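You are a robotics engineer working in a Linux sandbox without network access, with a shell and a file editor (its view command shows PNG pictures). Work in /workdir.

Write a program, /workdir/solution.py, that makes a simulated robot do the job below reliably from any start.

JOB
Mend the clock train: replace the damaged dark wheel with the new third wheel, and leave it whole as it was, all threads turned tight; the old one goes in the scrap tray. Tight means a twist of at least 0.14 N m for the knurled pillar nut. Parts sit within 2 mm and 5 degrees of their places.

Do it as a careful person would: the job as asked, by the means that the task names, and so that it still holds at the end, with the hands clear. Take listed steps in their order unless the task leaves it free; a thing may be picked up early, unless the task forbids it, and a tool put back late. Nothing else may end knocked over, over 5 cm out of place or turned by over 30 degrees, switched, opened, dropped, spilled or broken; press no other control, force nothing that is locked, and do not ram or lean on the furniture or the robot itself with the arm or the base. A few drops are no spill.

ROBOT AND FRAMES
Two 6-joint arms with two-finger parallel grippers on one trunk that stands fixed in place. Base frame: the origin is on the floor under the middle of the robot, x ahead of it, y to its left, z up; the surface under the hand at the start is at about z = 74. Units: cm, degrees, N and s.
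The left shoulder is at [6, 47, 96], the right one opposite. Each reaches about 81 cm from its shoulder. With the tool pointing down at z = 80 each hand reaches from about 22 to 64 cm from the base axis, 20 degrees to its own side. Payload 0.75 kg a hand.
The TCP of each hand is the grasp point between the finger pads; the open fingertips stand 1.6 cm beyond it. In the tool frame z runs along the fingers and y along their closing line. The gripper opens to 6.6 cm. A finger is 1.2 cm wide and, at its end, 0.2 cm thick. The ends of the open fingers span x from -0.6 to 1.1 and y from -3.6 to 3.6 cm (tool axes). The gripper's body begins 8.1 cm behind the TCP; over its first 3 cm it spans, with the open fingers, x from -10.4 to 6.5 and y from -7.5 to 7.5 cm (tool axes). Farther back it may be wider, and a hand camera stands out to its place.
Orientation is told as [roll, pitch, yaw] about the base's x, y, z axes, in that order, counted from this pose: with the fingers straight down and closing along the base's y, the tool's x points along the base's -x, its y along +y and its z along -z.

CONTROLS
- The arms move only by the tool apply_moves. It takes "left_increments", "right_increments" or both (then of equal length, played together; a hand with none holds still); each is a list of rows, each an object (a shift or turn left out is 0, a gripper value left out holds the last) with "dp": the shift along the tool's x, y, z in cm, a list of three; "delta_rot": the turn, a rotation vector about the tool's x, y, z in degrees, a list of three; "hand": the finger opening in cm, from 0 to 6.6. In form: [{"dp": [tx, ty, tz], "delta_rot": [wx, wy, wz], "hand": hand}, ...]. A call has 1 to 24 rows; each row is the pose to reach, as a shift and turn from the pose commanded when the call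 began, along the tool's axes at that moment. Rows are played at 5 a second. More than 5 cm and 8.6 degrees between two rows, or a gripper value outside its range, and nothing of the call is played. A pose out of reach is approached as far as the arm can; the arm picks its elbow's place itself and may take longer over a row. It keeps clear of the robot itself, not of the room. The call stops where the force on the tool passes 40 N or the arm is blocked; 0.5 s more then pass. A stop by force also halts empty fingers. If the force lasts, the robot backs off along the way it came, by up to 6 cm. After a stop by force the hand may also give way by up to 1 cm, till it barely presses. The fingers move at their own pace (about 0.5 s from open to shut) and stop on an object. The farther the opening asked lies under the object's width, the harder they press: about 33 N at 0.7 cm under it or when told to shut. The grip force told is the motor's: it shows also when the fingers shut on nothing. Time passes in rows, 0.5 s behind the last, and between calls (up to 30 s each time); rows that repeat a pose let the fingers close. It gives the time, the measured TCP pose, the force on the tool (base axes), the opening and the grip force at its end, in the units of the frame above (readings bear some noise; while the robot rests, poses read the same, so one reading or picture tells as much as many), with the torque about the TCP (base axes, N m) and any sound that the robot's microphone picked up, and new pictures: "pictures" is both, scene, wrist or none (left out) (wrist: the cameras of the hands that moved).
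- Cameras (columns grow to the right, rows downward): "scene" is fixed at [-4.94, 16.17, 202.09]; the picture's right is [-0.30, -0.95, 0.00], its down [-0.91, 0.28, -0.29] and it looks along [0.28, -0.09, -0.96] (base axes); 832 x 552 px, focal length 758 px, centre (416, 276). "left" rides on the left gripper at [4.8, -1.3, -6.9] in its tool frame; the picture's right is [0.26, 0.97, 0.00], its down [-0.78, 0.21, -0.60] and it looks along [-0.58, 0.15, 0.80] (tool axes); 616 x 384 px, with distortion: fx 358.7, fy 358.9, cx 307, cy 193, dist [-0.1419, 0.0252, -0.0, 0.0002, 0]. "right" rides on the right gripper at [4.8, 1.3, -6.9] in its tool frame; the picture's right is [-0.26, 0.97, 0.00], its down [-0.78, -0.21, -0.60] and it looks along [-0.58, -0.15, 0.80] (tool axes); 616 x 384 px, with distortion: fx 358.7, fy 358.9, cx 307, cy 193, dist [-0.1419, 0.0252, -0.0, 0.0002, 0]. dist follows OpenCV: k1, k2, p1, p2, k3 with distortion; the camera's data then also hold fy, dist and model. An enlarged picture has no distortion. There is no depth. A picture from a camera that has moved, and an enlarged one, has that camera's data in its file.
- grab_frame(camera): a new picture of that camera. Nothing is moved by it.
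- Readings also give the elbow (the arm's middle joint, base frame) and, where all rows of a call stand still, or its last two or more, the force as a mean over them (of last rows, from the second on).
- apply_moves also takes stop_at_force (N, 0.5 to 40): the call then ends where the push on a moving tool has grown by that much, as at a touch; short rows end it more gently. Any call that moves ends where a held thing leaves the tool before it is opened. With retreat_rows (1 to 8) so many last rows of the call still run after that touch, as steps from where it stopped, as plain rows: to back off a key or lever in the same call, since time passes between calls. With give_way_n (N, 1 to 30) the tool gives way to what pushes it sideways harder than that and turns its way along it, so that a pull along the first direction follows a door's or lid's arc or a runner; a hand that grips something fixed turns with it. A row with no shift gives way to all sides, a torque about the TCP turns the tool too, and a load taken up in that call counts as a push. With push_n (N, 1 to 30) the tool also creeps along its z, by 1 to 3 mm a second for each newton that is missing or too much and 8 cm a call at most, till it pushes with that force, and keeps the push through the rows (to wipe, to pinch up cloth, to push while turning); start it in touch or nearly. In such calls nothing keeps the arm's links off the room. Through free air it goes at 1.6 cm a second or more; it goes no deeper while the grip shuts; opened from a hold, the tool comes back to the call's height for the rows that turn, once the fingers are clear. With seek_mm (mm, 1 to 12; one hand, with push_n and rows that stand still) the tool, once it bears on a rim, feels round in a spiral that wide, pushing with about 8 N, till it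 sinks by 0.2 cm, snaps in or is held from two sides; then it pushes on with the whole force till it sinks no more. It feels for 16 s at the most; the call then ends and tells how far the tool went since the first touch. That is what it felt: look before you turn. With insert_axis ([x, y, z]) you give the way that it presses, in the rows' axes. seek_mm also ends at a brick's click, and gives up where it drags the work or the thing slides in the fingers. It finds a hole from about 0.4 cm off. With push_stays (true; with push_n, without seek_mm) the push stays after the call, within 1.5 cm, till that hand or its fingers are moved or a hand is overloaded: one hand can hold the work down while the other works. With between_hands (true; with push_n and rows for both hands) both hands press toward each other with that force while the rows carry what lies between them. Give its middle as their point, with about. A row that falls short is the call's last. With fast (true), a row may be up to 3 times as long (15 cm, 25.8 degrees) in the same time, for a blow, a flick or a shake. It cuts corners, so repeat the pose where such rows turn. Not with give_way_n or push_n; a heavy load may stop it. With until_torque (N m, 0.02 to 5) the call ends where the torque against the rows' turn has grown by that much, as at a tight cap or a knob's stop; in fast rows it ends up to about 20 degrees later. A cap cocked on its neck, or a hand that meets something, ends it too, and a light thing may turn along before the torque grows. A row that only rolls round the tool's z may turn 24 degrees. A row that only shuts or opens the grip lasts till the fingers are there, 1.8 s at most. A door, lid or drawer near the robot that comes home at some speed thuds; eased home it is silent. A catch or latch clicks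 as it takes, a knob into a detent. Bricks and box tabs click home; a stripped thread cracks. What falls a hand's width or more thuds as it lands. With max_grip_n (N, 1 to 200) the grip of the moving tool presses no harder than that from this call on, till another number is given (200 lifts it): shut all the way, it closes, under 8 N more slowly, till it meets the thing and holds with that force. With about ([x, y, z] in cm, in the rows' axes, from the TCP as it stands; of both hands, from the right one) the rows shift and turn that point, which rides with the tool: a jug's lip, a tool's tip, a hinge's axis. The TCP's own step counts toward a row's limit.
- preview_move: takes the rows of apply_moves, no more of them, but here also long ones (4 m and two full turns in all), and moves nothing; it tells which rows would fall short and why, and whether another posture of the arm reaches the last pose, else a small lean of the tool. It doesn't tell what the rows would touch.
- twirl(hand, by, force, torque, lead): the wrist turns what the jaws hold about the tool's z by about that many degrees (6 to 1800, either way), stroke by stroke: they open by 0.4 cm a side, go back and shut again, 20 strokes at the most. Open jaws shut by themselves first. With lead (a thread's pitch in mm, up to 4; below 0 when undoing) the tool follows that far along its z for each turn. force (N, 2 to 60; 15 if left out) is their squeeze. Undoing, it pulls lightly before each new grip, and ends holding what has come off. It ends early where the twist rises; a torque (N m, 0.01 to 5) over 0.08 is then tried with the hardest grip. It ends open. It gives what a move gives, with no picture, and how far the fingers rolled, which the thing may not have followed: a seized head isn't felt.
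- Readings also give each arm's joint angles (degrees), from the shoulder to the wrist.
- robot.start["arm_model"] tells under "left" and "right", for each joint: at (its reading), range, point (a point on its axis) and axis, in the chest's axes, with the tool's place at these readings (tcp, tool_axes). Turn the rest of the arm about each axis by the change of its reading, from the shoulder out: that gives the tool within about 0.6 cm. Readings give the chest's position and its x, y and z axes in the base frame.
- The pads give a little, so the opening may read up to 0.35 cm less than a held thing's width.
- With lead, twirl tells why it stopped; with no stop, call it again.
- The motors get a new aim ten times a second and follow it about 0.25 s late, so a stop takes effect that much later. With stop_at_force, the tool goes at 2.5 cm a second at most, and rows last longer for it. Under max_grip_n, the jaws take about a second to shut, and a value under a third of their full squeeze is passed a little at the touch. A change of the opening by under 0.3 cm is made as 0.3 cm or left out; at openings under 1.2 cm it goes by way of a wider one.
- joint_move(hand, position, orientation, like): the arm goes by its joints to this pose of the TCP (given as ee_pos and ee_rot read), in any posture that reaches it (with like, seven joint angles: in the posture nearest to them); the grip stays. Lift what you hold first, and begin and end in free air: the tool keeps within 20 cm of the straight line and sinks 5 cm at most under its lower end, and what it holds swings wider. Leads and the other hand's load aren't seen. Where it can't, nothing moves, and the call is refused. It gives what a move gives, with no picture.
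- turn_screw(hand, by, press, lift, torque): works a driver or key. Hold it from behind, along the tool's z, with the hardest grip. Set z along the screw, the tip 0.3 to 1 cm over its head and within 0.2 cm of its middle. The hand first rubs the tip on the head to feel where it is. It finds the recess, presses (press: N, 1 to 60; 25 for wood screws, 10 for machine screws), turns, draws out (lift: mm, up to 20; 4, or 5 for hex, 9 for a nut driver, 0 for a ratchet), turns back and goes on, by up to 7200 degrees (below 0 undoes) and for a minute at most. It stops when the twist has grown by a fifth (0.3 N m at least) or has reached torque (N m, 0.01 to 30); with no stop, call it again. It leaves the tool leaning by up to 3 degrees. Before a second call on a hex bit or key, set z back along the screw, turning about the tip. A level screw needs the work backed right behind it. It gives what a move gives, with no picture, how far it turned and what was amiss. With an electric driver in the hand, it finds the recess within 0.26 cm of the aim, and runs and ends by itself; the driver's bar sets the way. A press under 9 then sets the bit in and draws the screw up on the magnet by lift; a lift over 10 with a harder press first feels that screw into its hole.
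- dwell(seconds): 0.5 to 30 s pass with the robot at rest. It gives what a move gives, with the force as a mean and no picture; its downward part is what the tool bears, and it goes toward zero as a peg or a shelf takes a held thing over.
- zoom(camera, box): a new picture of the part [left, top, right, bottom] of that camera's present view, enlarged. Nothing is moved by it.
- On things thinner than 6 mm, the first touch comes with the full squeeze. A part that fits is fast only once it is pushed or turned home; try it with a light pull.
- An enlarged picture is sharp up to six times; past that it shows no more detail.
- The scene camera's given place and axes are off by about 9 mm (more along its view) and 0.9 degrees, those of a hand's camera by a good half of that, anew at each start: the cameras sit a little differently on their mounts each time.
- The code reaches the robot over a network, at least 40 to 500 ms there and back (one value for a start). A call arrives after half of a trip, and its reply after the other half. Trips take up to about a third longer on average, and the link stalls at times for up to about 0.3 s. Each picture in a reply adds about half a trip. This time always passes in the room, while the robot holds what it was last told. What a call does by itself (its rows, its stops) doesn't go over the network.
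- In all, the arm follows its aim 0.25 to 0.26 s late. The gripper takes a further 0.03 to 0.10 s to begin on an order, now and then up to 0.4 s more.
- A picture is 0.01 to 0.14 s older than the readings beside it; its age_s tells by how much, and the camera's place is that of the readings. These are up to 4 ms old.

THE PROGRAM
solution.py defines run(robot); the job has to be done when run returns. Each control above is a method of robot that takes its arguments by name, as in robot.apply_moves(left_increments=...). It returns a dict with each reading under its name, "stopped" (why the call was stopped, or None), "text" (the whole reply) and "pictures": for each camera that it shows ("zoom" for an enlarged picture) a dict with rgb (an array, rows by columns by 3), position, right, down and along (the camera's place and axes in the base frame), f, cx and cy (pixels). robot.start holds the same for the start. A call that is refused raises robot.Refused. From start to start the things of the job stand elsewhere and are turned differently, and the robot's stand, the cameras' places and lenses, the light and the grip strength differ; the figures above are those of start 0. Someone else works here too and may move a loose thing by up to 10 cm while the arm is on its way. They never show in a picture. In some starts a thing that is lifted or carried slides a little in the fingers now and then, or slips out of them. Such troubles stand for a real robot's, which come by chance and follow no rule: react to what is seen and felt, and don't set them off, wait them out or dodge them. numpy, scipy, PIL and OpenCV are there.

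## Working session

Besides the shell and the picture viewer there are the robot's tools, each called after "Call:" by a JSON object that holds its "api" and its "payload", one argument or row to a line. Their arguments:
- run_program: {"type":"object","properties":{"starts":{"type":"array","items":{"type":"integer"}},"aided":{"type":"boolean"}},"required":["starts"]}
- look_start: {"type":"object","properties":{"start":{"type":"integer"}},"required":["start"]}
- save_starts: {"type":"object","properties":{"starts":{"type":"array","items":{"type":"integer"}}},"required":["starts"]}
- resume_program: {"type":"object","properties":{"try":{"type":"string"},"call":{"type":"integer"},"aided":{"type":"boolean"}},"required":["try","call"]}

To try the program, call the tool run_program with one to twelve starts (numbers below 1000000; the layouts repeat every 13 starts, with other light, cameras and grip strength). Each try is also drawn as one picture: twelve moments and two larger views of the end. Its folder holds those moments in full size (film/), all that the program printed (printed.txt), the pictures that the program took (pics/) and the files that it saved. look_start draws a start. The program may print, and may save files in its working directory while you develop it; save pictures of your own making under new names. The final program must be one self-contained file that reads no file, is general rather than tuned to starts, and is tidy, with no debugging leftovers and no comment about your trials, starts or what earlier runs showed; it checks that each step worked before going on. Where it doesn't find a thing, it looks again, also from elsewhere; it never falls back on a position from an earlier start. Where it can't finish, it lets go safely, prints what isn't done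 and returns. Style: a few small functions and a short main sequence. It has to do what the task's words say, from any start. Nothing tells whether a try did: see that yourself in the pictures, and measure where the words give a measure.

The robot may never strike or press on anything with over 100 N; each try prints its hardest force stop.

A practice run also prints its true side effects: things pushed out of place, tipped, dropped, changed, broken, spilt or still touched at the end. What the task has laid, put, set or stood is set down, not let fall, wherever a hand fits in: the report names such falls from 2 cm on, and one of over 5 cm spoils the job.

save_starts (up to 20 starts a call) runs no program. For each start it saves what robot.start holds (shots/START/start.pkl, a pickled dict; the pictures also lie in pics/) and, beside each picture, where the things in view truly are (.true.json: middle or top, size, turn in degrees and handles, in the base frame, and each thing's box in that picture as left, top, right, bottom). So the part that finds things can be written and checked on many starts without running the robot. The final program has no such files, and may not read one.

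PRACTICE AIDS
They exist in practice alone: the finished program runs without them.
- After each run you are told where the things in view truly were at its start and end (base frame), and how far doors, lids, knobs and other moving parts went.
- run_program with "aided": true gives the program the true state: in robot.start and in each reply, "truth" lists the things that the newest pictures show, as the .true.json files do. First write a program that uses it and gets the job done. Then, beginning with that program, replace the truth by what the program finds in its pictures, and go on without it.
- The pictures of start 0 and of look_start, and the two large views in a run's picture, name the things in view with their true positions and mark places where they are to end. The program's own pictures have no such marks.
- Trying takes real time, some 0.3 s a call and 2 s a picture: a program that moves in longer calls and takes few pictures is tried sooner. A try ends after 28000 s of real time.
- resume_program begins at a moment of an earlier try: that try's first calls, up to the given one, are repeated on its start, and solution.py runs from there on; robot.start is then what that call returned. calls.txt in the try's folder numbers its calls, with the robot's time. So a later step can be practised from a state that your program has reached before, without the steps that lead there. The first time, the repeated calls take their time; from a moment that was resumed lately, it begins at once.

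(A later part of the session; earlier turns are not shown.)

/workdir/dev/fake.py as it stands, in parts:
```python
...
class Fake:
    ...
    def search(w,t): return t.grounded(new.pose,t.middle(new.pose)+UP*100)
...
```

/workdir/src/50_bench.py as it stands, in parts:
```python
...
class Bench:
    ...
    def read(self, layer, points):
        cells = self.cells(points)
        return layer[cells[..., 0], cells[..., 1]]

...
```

Call:
{"api": "run_program", "payload": {
  "starts": [0,2,8,11,12,5],
  "aided": true
}}

```text
start 0: the program ran to its end; ended at 372 s after 200 calls; force stops 0; side effects: none; picture: runs/023_start0/film.png
truly, at the start (base frame, cm): spring barrel middle [38.5, 8.2, 78.9], turned -90.0 degrees; centre wheel middle [38.5, 4.5, 78.9], turned -90.0 degrees; third wheel middle [30.8, 17.0, 75.7], turned 88.0 degrees; escape wheel middle [38.5, -1.6, 78.9], turned -90.0 degrees; train bridge middle [38.5, 4.0, 81.8], turned -90.0 degrees; knurled pillar nut middle [38.5, 12.7, 82.7], turned -90.0 degrees; knurled pillar nut middle [38.5, -4.7, 82.7], turned -90.0 degrees; damaged dark wheel middle [38.5, 1.3, 78.9], turned -90.0 degrees; scrap top [35.5, -16.5, 74.4], turned -90.0 degrees; scrap tray middle [35.5, -16.5, 75.2], turned -90.0 degrees; wheel block middle [36.0, 23.0, 75.0], turned -90.0 degrees; leaflet middle [60.8, 6.8, 87.3], turned -101.0 degrees; sweep hand middle [25.5, 43.5, 76.1], turned -90.0 degrees
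truly, at the end (base frame, cm): spring barrel middle [38.5, 8.2, 78.9], turned -90.0 degrees; centre wheel middle [38.5, 4.5, 78.9], turned -90.0 degrees; third wheel middle [30.8, 17.0, 75.7], turned 88.0 degrees; escape wheel middle [23.1, 20.9, 75.2], turned -121.0 degrees; train bridge middle [27.6, 7.4, 74.2], turned -75.0 degrees; knurled pillar nut middle [30.6, 11.7, 74.7], turned -31.0 degrees; knurled pillar nut middle [30.6, -4.7, 74.7], turned -2.0 degrees; damaged dark wheel middle [35.5, -16.5, 76.1], turned -148.0 degrees; scrap top [35.5, -16.5, 74.4], turned -90.0 degrees; glazed clock bezel middle [42.0, 54.5, 74.7], turned -90.0 degrees; long clock hand middle [25.8, 49.0, 76.0], turned -90.0 degrees; sweep hand middle [25.5, 43.5, 76.1], turned -90.0 degrees; short clock hand middle [24.9, 54.5, 76.0], turned -90.0 degrees; hands board middle [25.7, 53.0, 75.0], turned -90.0 degrees; wheel block middle [36.0, 23.0, 75.0], turned -90.0 degrees; leaflet middle [66.3, 73.5, 87.3], turned -90.0 degrees
Stopped: the damaged wheel is nowhere to be seen. Not done: scrap the damaged wheel, fit the new wheel, fit the escape wheel, fit the train bridge, fi

start 2: the program ran to its end; ended at 472 s after 271 calls; force stops 0; side effects: none; picture: runs/023_start2/film.png
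truly, at the start (base frame, cm): spring barrel middle [54.2, -7.3, 78.9], turned -135.0 degrees; centre wheel middle [51.6, -9.9, 78.9], turned -135.0 degrees; third wheel middle [50.6, 18.2, 75.7], turned 56.0 degrees; escape wheel middle [47.3, -14.2, 78.9], turned -135.0 degrees; train bridge middle [51.3, -10.3, 81.8], turned -135.0 degrees; knurled pillar nut middle [57.4, -4.1, 82.7], turned -135.0 degrees; knurled pillar nut middle [45.1, -16.4, 82.7], turned -135.0 degrees; damaged dark wheel middle [49.3, -12.2, 78.9], turned -135.0 degrees; scrap top [34.6, -22.6, 74.4], turned -135.0 degrees; scrap tray middle [34.6, -22.6, 75.2], turned -135.0 degrees; wheel block middle [55.6, 10.5, 75.0], turned -129.0 degrees; leaflet middle [72.5, -24.0, 87.3], turned -151.0 degrees
truly, at the end (base frame, cm): spring barrel middle [54.2, -7.3, 78.9], turned -135.0 degrees; centre wheel middle [51.6, -9.9, 78.9], turned -135.0 degrees; third wheel middle [50.6, 18.2, 75.7], turned 56.0 degrees; escape wheel middle [28.9, -13.2, 75.2], turned -105.0 degrees; train bridge middle [41.1, -4.1, 74.2], turned -135.0 degrees; knurled pillar nut middle [51.6, 2.0, 74.7], turned -151.0 degrees; knurled pillar nut middle [39.7, -10.0, 74.7], turned -57.0 degrees; damaged dark wheel middle [34.4, -22.6, 76.1], turned -82.0 degrees; scrap top [34.6, -22.6, 74.4], turned -135.0 degrees; scrap tray middle [34.6, -22.6, 75.2], turned -135.0 degrees
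Trying again: the train bridge slipped out of the fingers.
 Stopped: the damaged wheel is nowhere to be seen. Not done: scrap the damaged wheel, fit the new wheel, fit the escape wheel, fit the train bridge, fi

start 8: the program ran to its end; ended at 280 s after 122 calls; force stops 0; side effects: ct bridge is still touched; picture: runs/023_start8/film.png
truly, at the start (base frame, cm): spring barrel middle [50.7, -10.8, 78.9], turned -135.0 degrees; centre wheel middle [48.1, -13.5, 78.9], turned -135.0 degrees; third wheel middle [32.9, -16.9, 75.7], turned -64.0 degrees; escape wheel middle [43.8, -17.7, 78.9], turned -135.0 degrees; train bridge middle [47.7, -13.8, 81.8], turned -135.0 degrees; knurled pillar nut middle [53.9, -7.6, 82.7], turned -135.0 degrees; knurled pillar nut middle [41.6, -19.9, 82.7], turned -135.0 degrees; damaged dark wheel middle [45.8, -15.7, 78.9], turned -135.0 degrees; scrap top [31.1, -26.2, 74.4], turned -135.0 degrees; leaflet middle [59.1, -30.3, 87.3], turned -133.0 degrees; scrap tray middle [31.1, -26.2, 75.2], turned -135.0 degrees; wheel block middle [59.4, 1.4, 75.0], turned -135.0 degrees
truly, at the end (base frame, cm): spring barrel middle [50.7, -10.8, 78.9], turned -135.0 degrees; centre wheel middle [48.1, -13.5, 78.9], turned -135.0 degrees; third wheel middle [32.9, -16.9, 75.7], turned -64.0 degrees; escape wheel middle [43.8, -17.7, 78.9], turned -135.0 degrees; train bridge middle [47.5, -13.9, 87.1], turned -135.0 degrees; knurled pillar nut middle [48.9, -1.1, 74.7], turned -118.0 degrees; knurled pillar nut middle [38.4, -11.7, 74.7], turned -57.0 degrees; damaged dark wheel middle [45.8, -15.7, 78.9], turned -135.0 degrees; scrap top [31.1, -26.2, 74.4], turned -135.0 degrees; leaflet middle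 [59.1, -30.3, 87.3], turned -133.0 degrees; wheel block middle [59.4, 1.4, 75.0], turned -135.0 degrees; scrap tray middle [31.1, -26.2, 75.2], turned -135.0 degrees; sweep hand middle [66.5, 23.3, 76.1], turned -135.0 degrees
Stopped: there is no place to lay the train bridge. Not done: take out the train bridge, take out the escape wheel, scrap the damaged wheel, fit the n

start 11: the program ran to its end; ended at 269 s after 103 calls; force stops 0; side effects: ct bridge is still touched; picture: runs/023_start11/film.png
truly, at the start (base frame, cm): spring barrel middle [38.5, 8.2, 78.9], turned -90.0 degrees; centre wheel middle [38.5, 4.5, 78.9], turned -90.0 degrees; third wheel middle [43.9, 7.4, 76.9], turned 176.0 degrees; escape wheel middle [38.5, -1.6, 78.9], turned -90.0 degrees; train bridge middle [38.5, 4.0, 81.8], turned -90.0 degrees; knurled pillar nut middle [38.5, 12.7, 82.7], turned -90.0 degrees; knurled pillar nut middle [38.5, -4.7, 82.7], turned -90.0 degrees; damaged dark wheel middle [38.5, 1.3, 78.9], turned -90.0 degrees; scrap top [35.5, -16.5, 74.4], turned -90.0 degrees; wheel block middle [36.0, 23.0, 75.0], turned -90.0 degrees; scrap tray middle [35.5, -16.5, 75.2], turned -90.0 degrees; leaflet middle [62.0, 15.7, 87.3], turned -85.0 degrees; sweep hand middle [25.5, 43.5, 76.1], turned -90.0 degrees; long clock hand middle [25.8, 49.0, 76.0], turned -90.0 degrees
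truly, at the end (base frame, cm): spring barrel middle [38.5, 8.2, 78.9], turned -90.0 degrees; centre wheel middle [38.5, 4.5, 78.9], turned -90.0 degrees; third wheel middle [43.9, 7.4, 76.9], turned 176.0 degrees; escape wheel middle [38.5, -1.6, 78.9], turned -90.0 degrees; train bridge middle [38.2, 4.2, 87.1], turned -90.0 degrees; knurled pillar nut middle [30.7, 16.5, 74.7], turned -15.0 degrees; knurled pillar nut middle [29.4, -4.5, 74.7], turned -7.0 degrees; damaged dark wheel middle [38.5, 1.3, 78.9], turned -90.0 degrees; scrap top [35.5, -16.5, 74.4], turned -90.0 degrees; wheel block middle [36.0, 23.0, 75.0], turned -90.0 degrees; scrap tray middle [35.5, -16.5, 75.2], turned -90.0 degrees; leaflet middle [62.0, 15.7, 87.3], turned -85.0 degrees; sweep hand middle [25.5, 43.5, 76.1], turned -90.0 degrees
Stopped: there is no place to lay the train bridge. Not done: take out the train bridge, take out the escape wheel, scrap the damaged wheel, fit the n

start 12: the program ran to its end; ended at 241 s after 104 calls; force stops 0; side effects: ct bridge is still touched; picture: runs/023_start12/film.png
truly, at the start (base frame, cm): spring barrel middle [38.5, 8.2, 78.9], turned -90.0 degrees; centre wheel middle [38.5, 4.5, 78.9], turned -90.0 degrees; third wheel middle [48.9, 17.0, 75.7], turned 48.0 degrees; escape wheel middle [38.5, -1.6, 78.9], turned -90.0 degrees; train bridge middle [38.5, 4.0, 81.8], turned -90.0 degrees; knurled pillar nut middle [38.5, 12.7, 82.7], turned -90.0 degrees; knurled pillar nut middle [38.5, -4.7, 82.7], turned -90.0 degrees; damaged dark wheel middle [38.5, 1.2, 78.9], turned -90.0 degrees; scrap top [35.5, -16.5, 74.4], turned -90.0 degrees; scrap tray middle [35.5, -16.5, 75.2], turned -90.0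 degrees; wheel block middle [36.0, 23.0, 75.0], turned -90.0 degrees; leaflet middle [65.9, 5.2, 87.3], turned -97.0 degrees; sweep hand middle [25.5, 43.5, 76.1], turned -90.0 degrees
truly, at the end (base frame, cm): spring barrel middle [38.5, 8.2, 78.9], turned -90.0 degrees; centre wheel middle [38.5, 4.5, 78.9], turned -90.0 degrees; third wheel middle [48.9, 17.0, 75.7], turned 48.0 degrees; escape wheel middle [38.5, -1.6, 78.9], turned -90.0 degrees; train bridge middle [38.4, 4.2, 86.3], turned -90.0 degrees; knurled pillar nut middle [29.5, 12.9, 74.7], turned -31.0 degrees; knurled pillar nut middle [46.0, -9.4, 74.7], turned -16.0 degrees; damaged dark wheel middle [38.5, 1.2, 78.9], turned -90.0 degrees; scrap top [35.5, -16.5, 74.4], turned -90.0 degrees; wheel block middle [36.0, 23.0, 75.0], turned -90.0 degrees; scrap tray middle [35.5, -16.5, 75.2], turned -90.0 degrees; leaflet middle [65.9, 5.2, 87.3], turned -97.0 degrees
Stopped: there is no place to lay the train bridge. Not done: take out the train bridge, take out the escape wheel, scrap the damaged wheel, fit the n

start 5: the program ran to its end; ended at 274 s after 115 calls; force stops 0; side effects: none; picture: runs/023_start5/film.png
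truly, at the start (base frame, cm): spring barrel middle [38.5, -1.8, 78.9], turned -90.0 degrees; centre wheel middle [38.5, -5.5, 78.9], turned -90.0 degrees; third wheel middle [33.7, 23.4, 75.7], turned 78.0 degrees; escape wheel middle [38.5, -11.6, 78.9], turned -90.0 degrees; train bridge middle [38.5, -6.0, 81.8], turned -90.0 degrees; knurled pillar nut middle [38.5, 2.7, 82.7], turned -90.0 degrees; knurled pillar nut middle [38.5, -14.7, 82.7], turned -90.0 degrees; damaged dark wheel middle [38.5, -8.8, 78.9], turned -90.0 degrees; scrap top [35.5, -26.5, 74.4], turned -90.0 degrees; wheel block middle [36.0, 13.0, 75.0], turned -90.0 degrees; scrap tray middle [35.5, -26.5, 75.2], turned -90.0 degrees; sweep hand middle [25.5, 33.5, 76.1], turned -90.0 degrees; long clock hand middle [25.9, 39.0, 76.0], turned -90.0 degrees; leaflet middle [65.5, -8.2, 87.3], turned -99.0 degrees; hands board middle [25.7, 43.0, 75.0], turned -90.0 degrees; short clock hand middle [25.0, 44.5, 76.0], turned -90.0 degrees
truly, at the end (base frame, cm): spring barrel middle [38.5, -1.8, 78.9], turned -90.0 degrees; centre wheel middle [38.5, -5.5, 78.9], turned -90.0 degrees; third wheel middle [33.7, 23.4, 75.7], turned 78.0 degrees; escape wheel middle [38.5, -11.6, 78.9], turned -90.0 degrees; train bridge middle [39.0, -6.0, 82.7], turned -94.0 degrees; knurled pillar nut middle [30.2, 2.3, 74.7], turned -32.0 degrees; knurled pillar nut middle [30.5, -15.5, 74.7], turned -35.0 degrees; damaged dark wheel middle [38.5, -8.8, 78.9], turned -90.0 degrees; scrap top [35.5, -26.5, 74.4], turned -90.0 degrees; glazed clock bezel middle [42.0, 44.5, 74.7], turned -90.0 degrees; hour stud middle [27.9, 49.8, 76.1], turned -90.0 degrees; wooden clock case middle [42.9, 63.5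, 75.1], turned -90.0 degrees; leaflet middle [66.4, 63.5, 87.3], turned -90.0 degrees; hour stud middle [23.5, 49.8, 76.1], turned -90.0 degrees; short clock hand middle [25.0, 44.5, 76.0], turned -90.0 degrees; long clock hand middle [25.9, 39.0, 76.0], turned -90.0 degrees
Trying again: the train bridge slipped out of the fingers.
 Stopped: the train bridge cannot be taken from where it is. Not done: take out the train bridge, take out the escape wheel, scrap the damaged wheel, f
```

```bash
cd /workdir; cat > dev/sum.py <<'EOF'
"""Short summary of a batch: python3 dev/sum.py RUN"""
import sys,glob,re
for d in sorted(glob.glob(f'/workdir/runs/{int(sys.argv[1]):03d}_start*')):
    out=[]; L=open(d+'/log.txt').read().split('\n')
    for l in L:
        if l.startswith('== '): w=l.split(); out.append(f'\n  [{w[1][:4]} {w[2]} {float(w[-2]):.0f} {w[-1]}]' if w[2]=='first' and 'take' in w[1] or w[2]=='new' else f'[{w[1][:4]} {w[2]} {float(w[-2]):.0f}]')
        elif 'PECK' in l: out.append('p'+re.search(r'rise (\S+)',l)[1])
        elif l.startswith('   touch'): out.append('seek'+re.sub(r'\s+',' ',l.split('end ')[1].split(' stopped')[0]))
        elif 'gauge False' in l: out.append('g!')
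        elif 'sight' in l and 'False' in l: out.append('s!')
        elif 'spot' in l and 'False' in l: out.append('o!')
        elif 'tighten' in l: out.append('T' if 'True' in l else 'T!')
        elif l.startswith('   pull'): out.append('off' if 'True' in l else 'held')
        elif 'heard' in l: out.append('<'+l.split('heard: ')[1].split('|')[0].strip()+'>')
        elif l.startswith(('Trying','Stopped','CRASH')): out.append('**'+l[:110]+'**')
    print(d.split('/')[-1],*out)
EOF
python3 dev/sum.py 23
```

```text
023_start0 
  [take first 25 11:53] off [take second 118] off [take train 216] [take escape 246] s! [scra damaged 269] o! o! o! o! o! o! o! o! o! o! o! o! o! o! o! o! o! o! o! o! **Stopped: the damaged wheel is nowhere to be seen. Not done: scrap the damaged wheel, fit the new wheel, fit th**
023_start11 
  [take first 30 11:53] off [take second 136] off [take train 245] **Stopped: there is no place to lay the train bridge. Not done: take out the train bridge, take out the escape w**
023_start12 
  [take first 26 11:53] off g! [take second 121] off [take train 221] **Stopped: there is no place to lay the train bridge. Not done: take out the train bridge, take out the escape w**
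023_start2 
  [take first 25 11:53] s! held off s! [take second 182] off [take train 268] **Trying again: the train bridge slipped out of the fingers.** o! o! o! o! o! o! o! o! o! o! o! o! o! o! o! o! o! o! o! [take escape 348] [scra damaged 371] o! o! o! o! o! o! o! o! o! o! o! o! o! o! o! o! o! o! o! o! **Stopped: the damaged wheel is nowhere to be seen. Not done: scrap the damaged wheel, fit the new wheel, fit th**
023_start5 
  [take first 28 11:54] off [take second 130] off [take train 226] **Trying again: the train bridge slipped out of the fingers.** o! o! o! o! o! o! o! o! o! **Stopped: the train bridge cannot be taken from where it is. Not done: take out the train bridge, take out the **
023_start8 
  [take first 28 11:54] held off [take second 171] off [take train 266] **Stopped: there is no place to lay the train bridge. Not done: take out the train bridge, take out the escape w**
```

```bash
cd /workdir && wc -l src/*.py dev/*.py && cat src/10_geom.py src/50_bench.py
```

```text
   108 src/10_geom.py
   280 src/20_vision.py
   110 src/30_shapes.py
   337 src/40_hand.py
   193 src/50_bench.py
   184 src/60_workshop.py
   112 src/70_plan.py
   290 src/80_steps.py
    81 src/90_main.py
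    12 dev/an1.py
    10 dev/an2.py
    47 dev/ba1.py
    46 dev/base0.py
     6 dev/build.py
    39 dev/env.py
    65 dev/fake.py
    20 dev/fing1.py
    21 dev/fing2.py
    23 dev/fing3.py
    28 dev/kin0.py
    11 dev/kin1.py
    37 dev/mock.py
    11 dev/mont.py
    47 dev/mov1.py
    15 dev/plot.py
    11 dev/rect.py
    16 dev/sum.py
    16 dev/t1.py
    28 dev/t10.py
     1 dev/t11.py
    25 dev/t12.py
    24 dev/t2.py
    14 dev/t3.py
    42 dev/t4.py
    35 dev/t5.py
    51 dev/t6.py
    15 dev/t7.py
    11 dev/t8.py
    17 dev/t9.py
   131 dev/t_common.py
  2570 total
"""Mends the clock train: changes the damaged third wheel for the new one.

Units are cm, degrees and N. Poses are 4 x 4 matrices. The hands find their true place by fitting the
outlines of the movement, of their own fingers and of the part that they hold to their camera's picture.
"""
import contextlib
import copy
import functools

import cv2
import numpy as np
from scipy.optimize import least_squares
from scipy.spatial.transform import Rotation

UP = np.array([0., 0., 1.])
TOOL_DOWN = np.diag([-1., 1., -1.])


class Failed(Exception):
    """A step did not work."""


class Lost(Failed):
    """A part left the fingers."""


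# ---------------------------------------------------------------- geometry

def frame(rotation=np.eye(3), position=(0, 0, 0)):
    pose = np.eye(4)
    pose[:3, :3], pose[:3, 3] = rotation, position
    return pose


def turn(vector):
    return Rotation.from_rotvec(vector, degrees=True).as_matrix()


def turn_of(rotation):
    return Rotation.from_matrix(rotation).as_rotvec(degrees=True)


def inverse(pose):
    return frame(pose[:3, :3].T, -pose[:3, :3].T @ pose[:3, 3])


def carry(pose, points):
    """Where points of a frame are when it has a pose, or each of several."""
    moved = np.asarray(points, float) @ np.swapaxes(pose[..., :3, :3], -1, -2)
    return moved + (pose[:, None, :3, 3] if pose.ndim == 3 else pose[:3, 3])


def unit(vector):
    return np.asarray(vector, float) / np.linalg.norm(vector)


def heading(degrees):
    return np.array([np.cos(np.radians(degrees)), np.sin(np.radians(degrees)), 0.])


def bearing(vector):
    return np.degrees(np.arctan2(vector[1], vector[0]))


def wrap(degrees):
    return (degrees + 180) % 360 - 180


def angle(a, b):
    return np.degrees(np.arccos(np.clip(unit(a) @ unit(b), -1, 1)))


def shifted(pose, shift):
    return frame(pose[:3, :3], pose[:3, 3] + shift)


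def nudged(pose, change):
    """The pose shifted by change[:3] and turned about its own origin by change[3:6]."""
    return frame(turn(change[3:6]) @ pose[:3, :3], pose[:3, 3] + change[:3])


def swung(pose, point, vector):
    """The pose turned about a point."""
    return frame(turn(vector), point - turn(vector) @ point) @ pose


def difference(goal, pose):
    """The change that nudges the pose to the goal."""
    return np.r_[goal[:3, 3] - pose[:3, 3], turn_of(goal[:3, :3] @ pose[:3, :3].T)]


def spun(degrees, position=(0, 0, 0)):
    return frame(turn(UP * degrees), position)


def tool_pose(position, yaw, lean, point=(0, 0, 0)):
    """A point of the tool is at the position, the closing line is level, and the fingers lean toward the yaw."""
    rotation = turn(UP * yaw) @ turn([0, -lean, 0]) @ TOOL_DOWN
    return frame(rotation, position - rotation @ point)


def yaw_of(pose):
    return bearing(pose[:3, 1]) - 90


def ramp(value, low, high):
    return np.clip((value - low) / (high - low), 0, 1)



# ---------------------------------------------------------------- the things and the table

class Thing:
    """Something on the table: it has a shape, the rests in which it may lie, and a pose once it is found."""
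    rests, pose, half_height, wobble, feet = (np.eye(4),), None, 0, (1, 1, 8), np.zeros((1, 3))

    def guesses(self, place):
        """The ways in which it may lie at a place."""
        return [spun(azimuth, (*place[:2], TABLE)) @ rest for rest in self.rests for azimuth in self.azimuths]

    def middle(self, pose):
        return carry(pose, UP * self.half_height)

    def grounded(self, pose, eye):
        """The pose slid along the line of sight till the thing touches the table."""
        sight_line = self.middle(pose) - eye
        return shifted(pose, sight_line * (TABLE - carry(pose, self.feet)[:, 2].min()) / sight_line[2])

    @property
    def bulk(self):
        """The room that it takes up."""
        return self.shape(UP * 50).moved(self.pose)


class Movement(Thing):
    name, azimuths = 'movement', range(0, 180, 8)

    def __init__(self):
        self.fitted = {'third', 'escape', 'bridge', *PILLARS}

    def shape(self, eye):
        return movement_shape(self.fitted)


class Tray(Thing):
    name, azimuths, floor = 'scrap tray', range(0, 180, 15), .4

    def shape(self, eye):
        return Shape([('red', slab(5.5, 6.5, .4, 0, 2.4))])

    @property
    def bulk(self):
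        walls = [slab(.3, 6.5, .1, 0, 2.4) + (side * 5.2, 0, 0) for side in (-1, 1)]
        walls += [slab(5.5, .3, .1, 0, 2.4) + (0, side * 6.2, 0) for side in (-1, 1)]
        return Shape([(None, solid) for solid in walls + [slab(5.5, 6.5, .4, 0, self.floor)]]).moved(self.pose)


class Part(Thing):
    """A part of the movement, with the ways to hold it. A grasp is the tool's pose in the part's frame.

    Held at one of its leans, the part can be fitted; the other holds only serve to move it. It meets its hole
    or stud at the height entry over its seat, and is clear of all at the height lift.
    """
    spins = seat_spins = range(0, 360, 15)
    other_holds, twist, sidestep = (), 1.5, 0

    def __init__(self, name, key, movement, place):
        self.name, self.key = name, key
        self.pose = self.seat = movement.pose @ frame(position=place)
        self.fitted = True

    def grasp(self, spin, lean, height=None):
        point = self.pad_point(lean)
        corner = np.array([.5, FINGERTIP[2] - point[2], 0]) @ heading(90 - abs(lean))
        return tool_pose(UP * (height or self.lowest_hold + corner), spin, lean, point)

    def pad_point(self, lean):
        return FINGERTIP

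    def blindness(self, poses):
        """How badly the camera would make the part out over its seat, from each of the tool poses."""
        return 0

    def seen_in(self, hand, view, pose):
        """Its pose, which is about the given one, as the camera of the hand that holds it shows it; or None."""
        view, pads = view.without(fingers_shape(hand.gap).moved(hand.pose)), hand.pose @ frame(position=FINGERTIP - UP * .4)
        fits = [refine(view, self.shape, swung(pose, pads[:3, 3], pads[:3, 1] * tilt), pads, [.3, .05, .3, 1.2, 8, 1.2],
                       (14, 9, 5, 3, 3)) for tilt in (0, -10, 10)]
        fit = max(fits, key=lambda each: each.merit)
        return fit.pose if fit.support > .4 else None


class Nut(Part):
    """It drops over its stud to the height landing, where the thread begins."""
    shape = staticmethod(nut_shape)
    width, opening, lowest_hold, half_height = 2.16, 3.3, .3, .7
    entry, landing, lift, leans, azimuths = STUD_TOP - NUT_SEAT, .6, 3., (0, 15, 23, 30, 37), (0,)
    footprint = circle(1.7, 0)

    def seen_in(self, hand, view, pose):
        """Only its top shows well, which tells the line of sight but neither the distance nor a tilt."""
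        colour, middle = view.colour(carry(pose, circle(.68, 1.4))), carry(pose, UP * 1.4)
        top = Shape([(colour, circle(1, 1.4)), ('no ' + colour, circle(.32, 1.4))]).moved(pose)
        slide, score = best_slide(view, top, view.project(top.points), 25, 1)
        eye = view.pose[:3, 3]
        seen = eye + unit(view.ray(view.project(middle) + slide)) * np.linalg.norm(middle - eye)
        return shifted(pose, seen - middle) if score > .2 else None


class Bridge(Part):
    shape = staticmethod(bridge_shape)
    width, opening, lowest_hold, half_height = 2., 3.4, .05, .2
    entry, lift, leans, azimuths = STUD_TOP - BRIDGE_SEAT, 3.5, (0, 12, 24), range(0, 360, 6)
    spins, seat_spins, twist = (0, 180), (0,), .5
    footprint = np.vstack([lattice((-9.7, -1, 0), (9.7, 1, 0)), lattice((-1, -1.8, 0), (1, 1.8, 0))])


class Wheel(Part):
    width, opening, half_height, wobble, sidestep = .6, 1.6, 3.3, (10, 10, 10), .2
    entry, lift, leans, azimuths = PLATE_TOP - WHEEL_SEAT, 8., (27, 34, 20), range(0, 360, 20)
    other_holds = [(lean, None) for lean in (-27, -45, -60, 45, 60)] + [(-88, 1.5), (88, 1.5)]
    footprint = np.vstack([lattice((-3, -.8, 0), (3, .8, 0)), lattice((-1, -2.5, 0), (1.8, 2.5, 0))])

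    def __init__(self, name, key, movement, material='brass'):
        super().__init__(name, key, movement, (ARBORS[key], 0, WHEEL_SEAT))
        radius, low, high = DISCS[key]
        self.material, self.lowest_hold = material, high + .5
        self.feet = np.vstack([circle(.15, 0), cylinder(radius, low, high), UP * 6.6])
        self.rests = [self.lying(tilt, height) for tilt, height in (
            (np.degrees(np.arctan2(low, radius - .15)), .13), (np.degrees(np.arctan2(6.6 - high, -radius)), None),
            (30, .1), (45, .1))]

    @staticmethod
    def lying(tilt, height):
        """The wheel tipped over by so much, with its middle over the origin; on its top pivot without a height."""
        axis = turn([0, tilt, 0])[:, 2]
        return frame(turn([0, tilt, 0]), (-3.3 * axis[0], 0, -6.6 * axis[2] if height is None else height))

    def shape(self, eye):
        return wheel_shape(self.key, self.material, eye)

    def pad_point(self, lean):
        """The more the arbor crosses the pads, the farther back it has to lie."""
        return FINGERTIP - UP * max(abs(lean) - 34, 0) / 100

    def blindness(self, poses):
        """Seen along the train, it has brass behind it."""
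        return 1.5 * (poses[:, :3, 1] @ self.seat[:3, 1]) ** 4


class Bench:
    """The table as the scene camera shows it, in square cells: what is free, and how high the rest may stand."""
    CELL, CORNER, SIZE, CLUTTER = .25, np.array([0, -70]), (380, 560), 3.

    def __init__(self, view, movement):
        self.places = np.dstack(np.mgrid[:self.SIZE[0], :self.SIZE[1]]) * self.CELL + self.CORNER
        pixels = view.project(np.dstack([self.places, np.full(self.SIZE, TABLE)]))
        colours, seen = sample(view.rgb, pixels), sample(view.valid, pixels)
        mat, paper = (likeness(colours, name) * seen > .5 for name in ('mat', 'paper'))
        offsets, away = self.places - movement[:2, 3], movement[:2, 1] * np.sign(movement[:2, 1] @ movement[:2, 3])
        self.mat = self.closed(mat, 3)
        self.leaflets = self.slopes(self.closed(paper & (offsets @ away > 6), 5), offsets)

    @staticmethod
    def closed(mask, size):
        return cv2.morphologyEx(mask.astype(np.uint8), cv2.MORPH_CLOSE, np.ones((size, size), np.uint8))

    def slopes(self, paper, offsets):
        """Each large sheet of paper is taken for a leaflet that rises steeply from its edge nearest the movement."""
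        heights = np.zeros(self.SIZE)
        for contour in cv2.findContours(paper, cv2.RETR_EXTERNAL, cv2.CHAIN_APPROX_SIMPLE)[0]:
            if cv2.contourArea(contour) * self.CELL ** 2 > 150:
                inside = self.closed(cv2.fillPoly(np.zeros_like(paper), [contour], 1), 41) > 0
                nearest = offsets[inside][np.linalg.norm(offsets[inside], axis=1).argmin()]
                heights[inside] = np.clip(2.9 * (offsets[inside] - nearest) @ unit(nearest), 1, 28)
        return heights

    def cells(self, points):
        return np.clip((points[..., :2] - self.CORNER) / self.CELL + .5, 0, np.array(self.SIZE) - 1).astype(int)

    def read(self, layer, points):
        cells = self.cells(points)
        return layer[cells[..., 0], cells[..., 1]]

    def update(self, shapes):
        """Takes in the shapes that are known to stand on the table."""
        tops = np.zeros(self.SIZE, np.float32)
        solids = [corners for shape in shapes for _, corners in shape.solids]
        for corners in sorted(solids, key=lambda corners: corners[:, 2].max()):
            paint(tops, self.cells(corners)[:, ::-1], 0, corners[:, 2].max() - TABLE)
        self.room = cv2.distanceTransform(self.mat * (tops == 0), cv2.DIST_L2, 5) * self.CELL
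        self.known = cv2.dilate(np.maximum(tops, self.leaflets), np.ones((3, 3), np.uint8))
        self.rough = cv2.dilate(np.maximum(self.known, self.CLUTTER * (self.room == 0)), np.ones((7, 7), np.uint8))

    def height_over(self, layer, points):
        return np.min(points[..., 2] - self.read(layer, points), -1) - TABLE

    def clearance(self, poses, gap):
        """How high the gripper stands over what is under it, at a pose or at each of several."""
        fingers = self.height_over(self.known, carry(poses, finger_points(round(gap, 1))))
        return np.minimum(fingers, self.height_over(self.rough, carry(poses, GRIPPER_BODY)) - .9)
```

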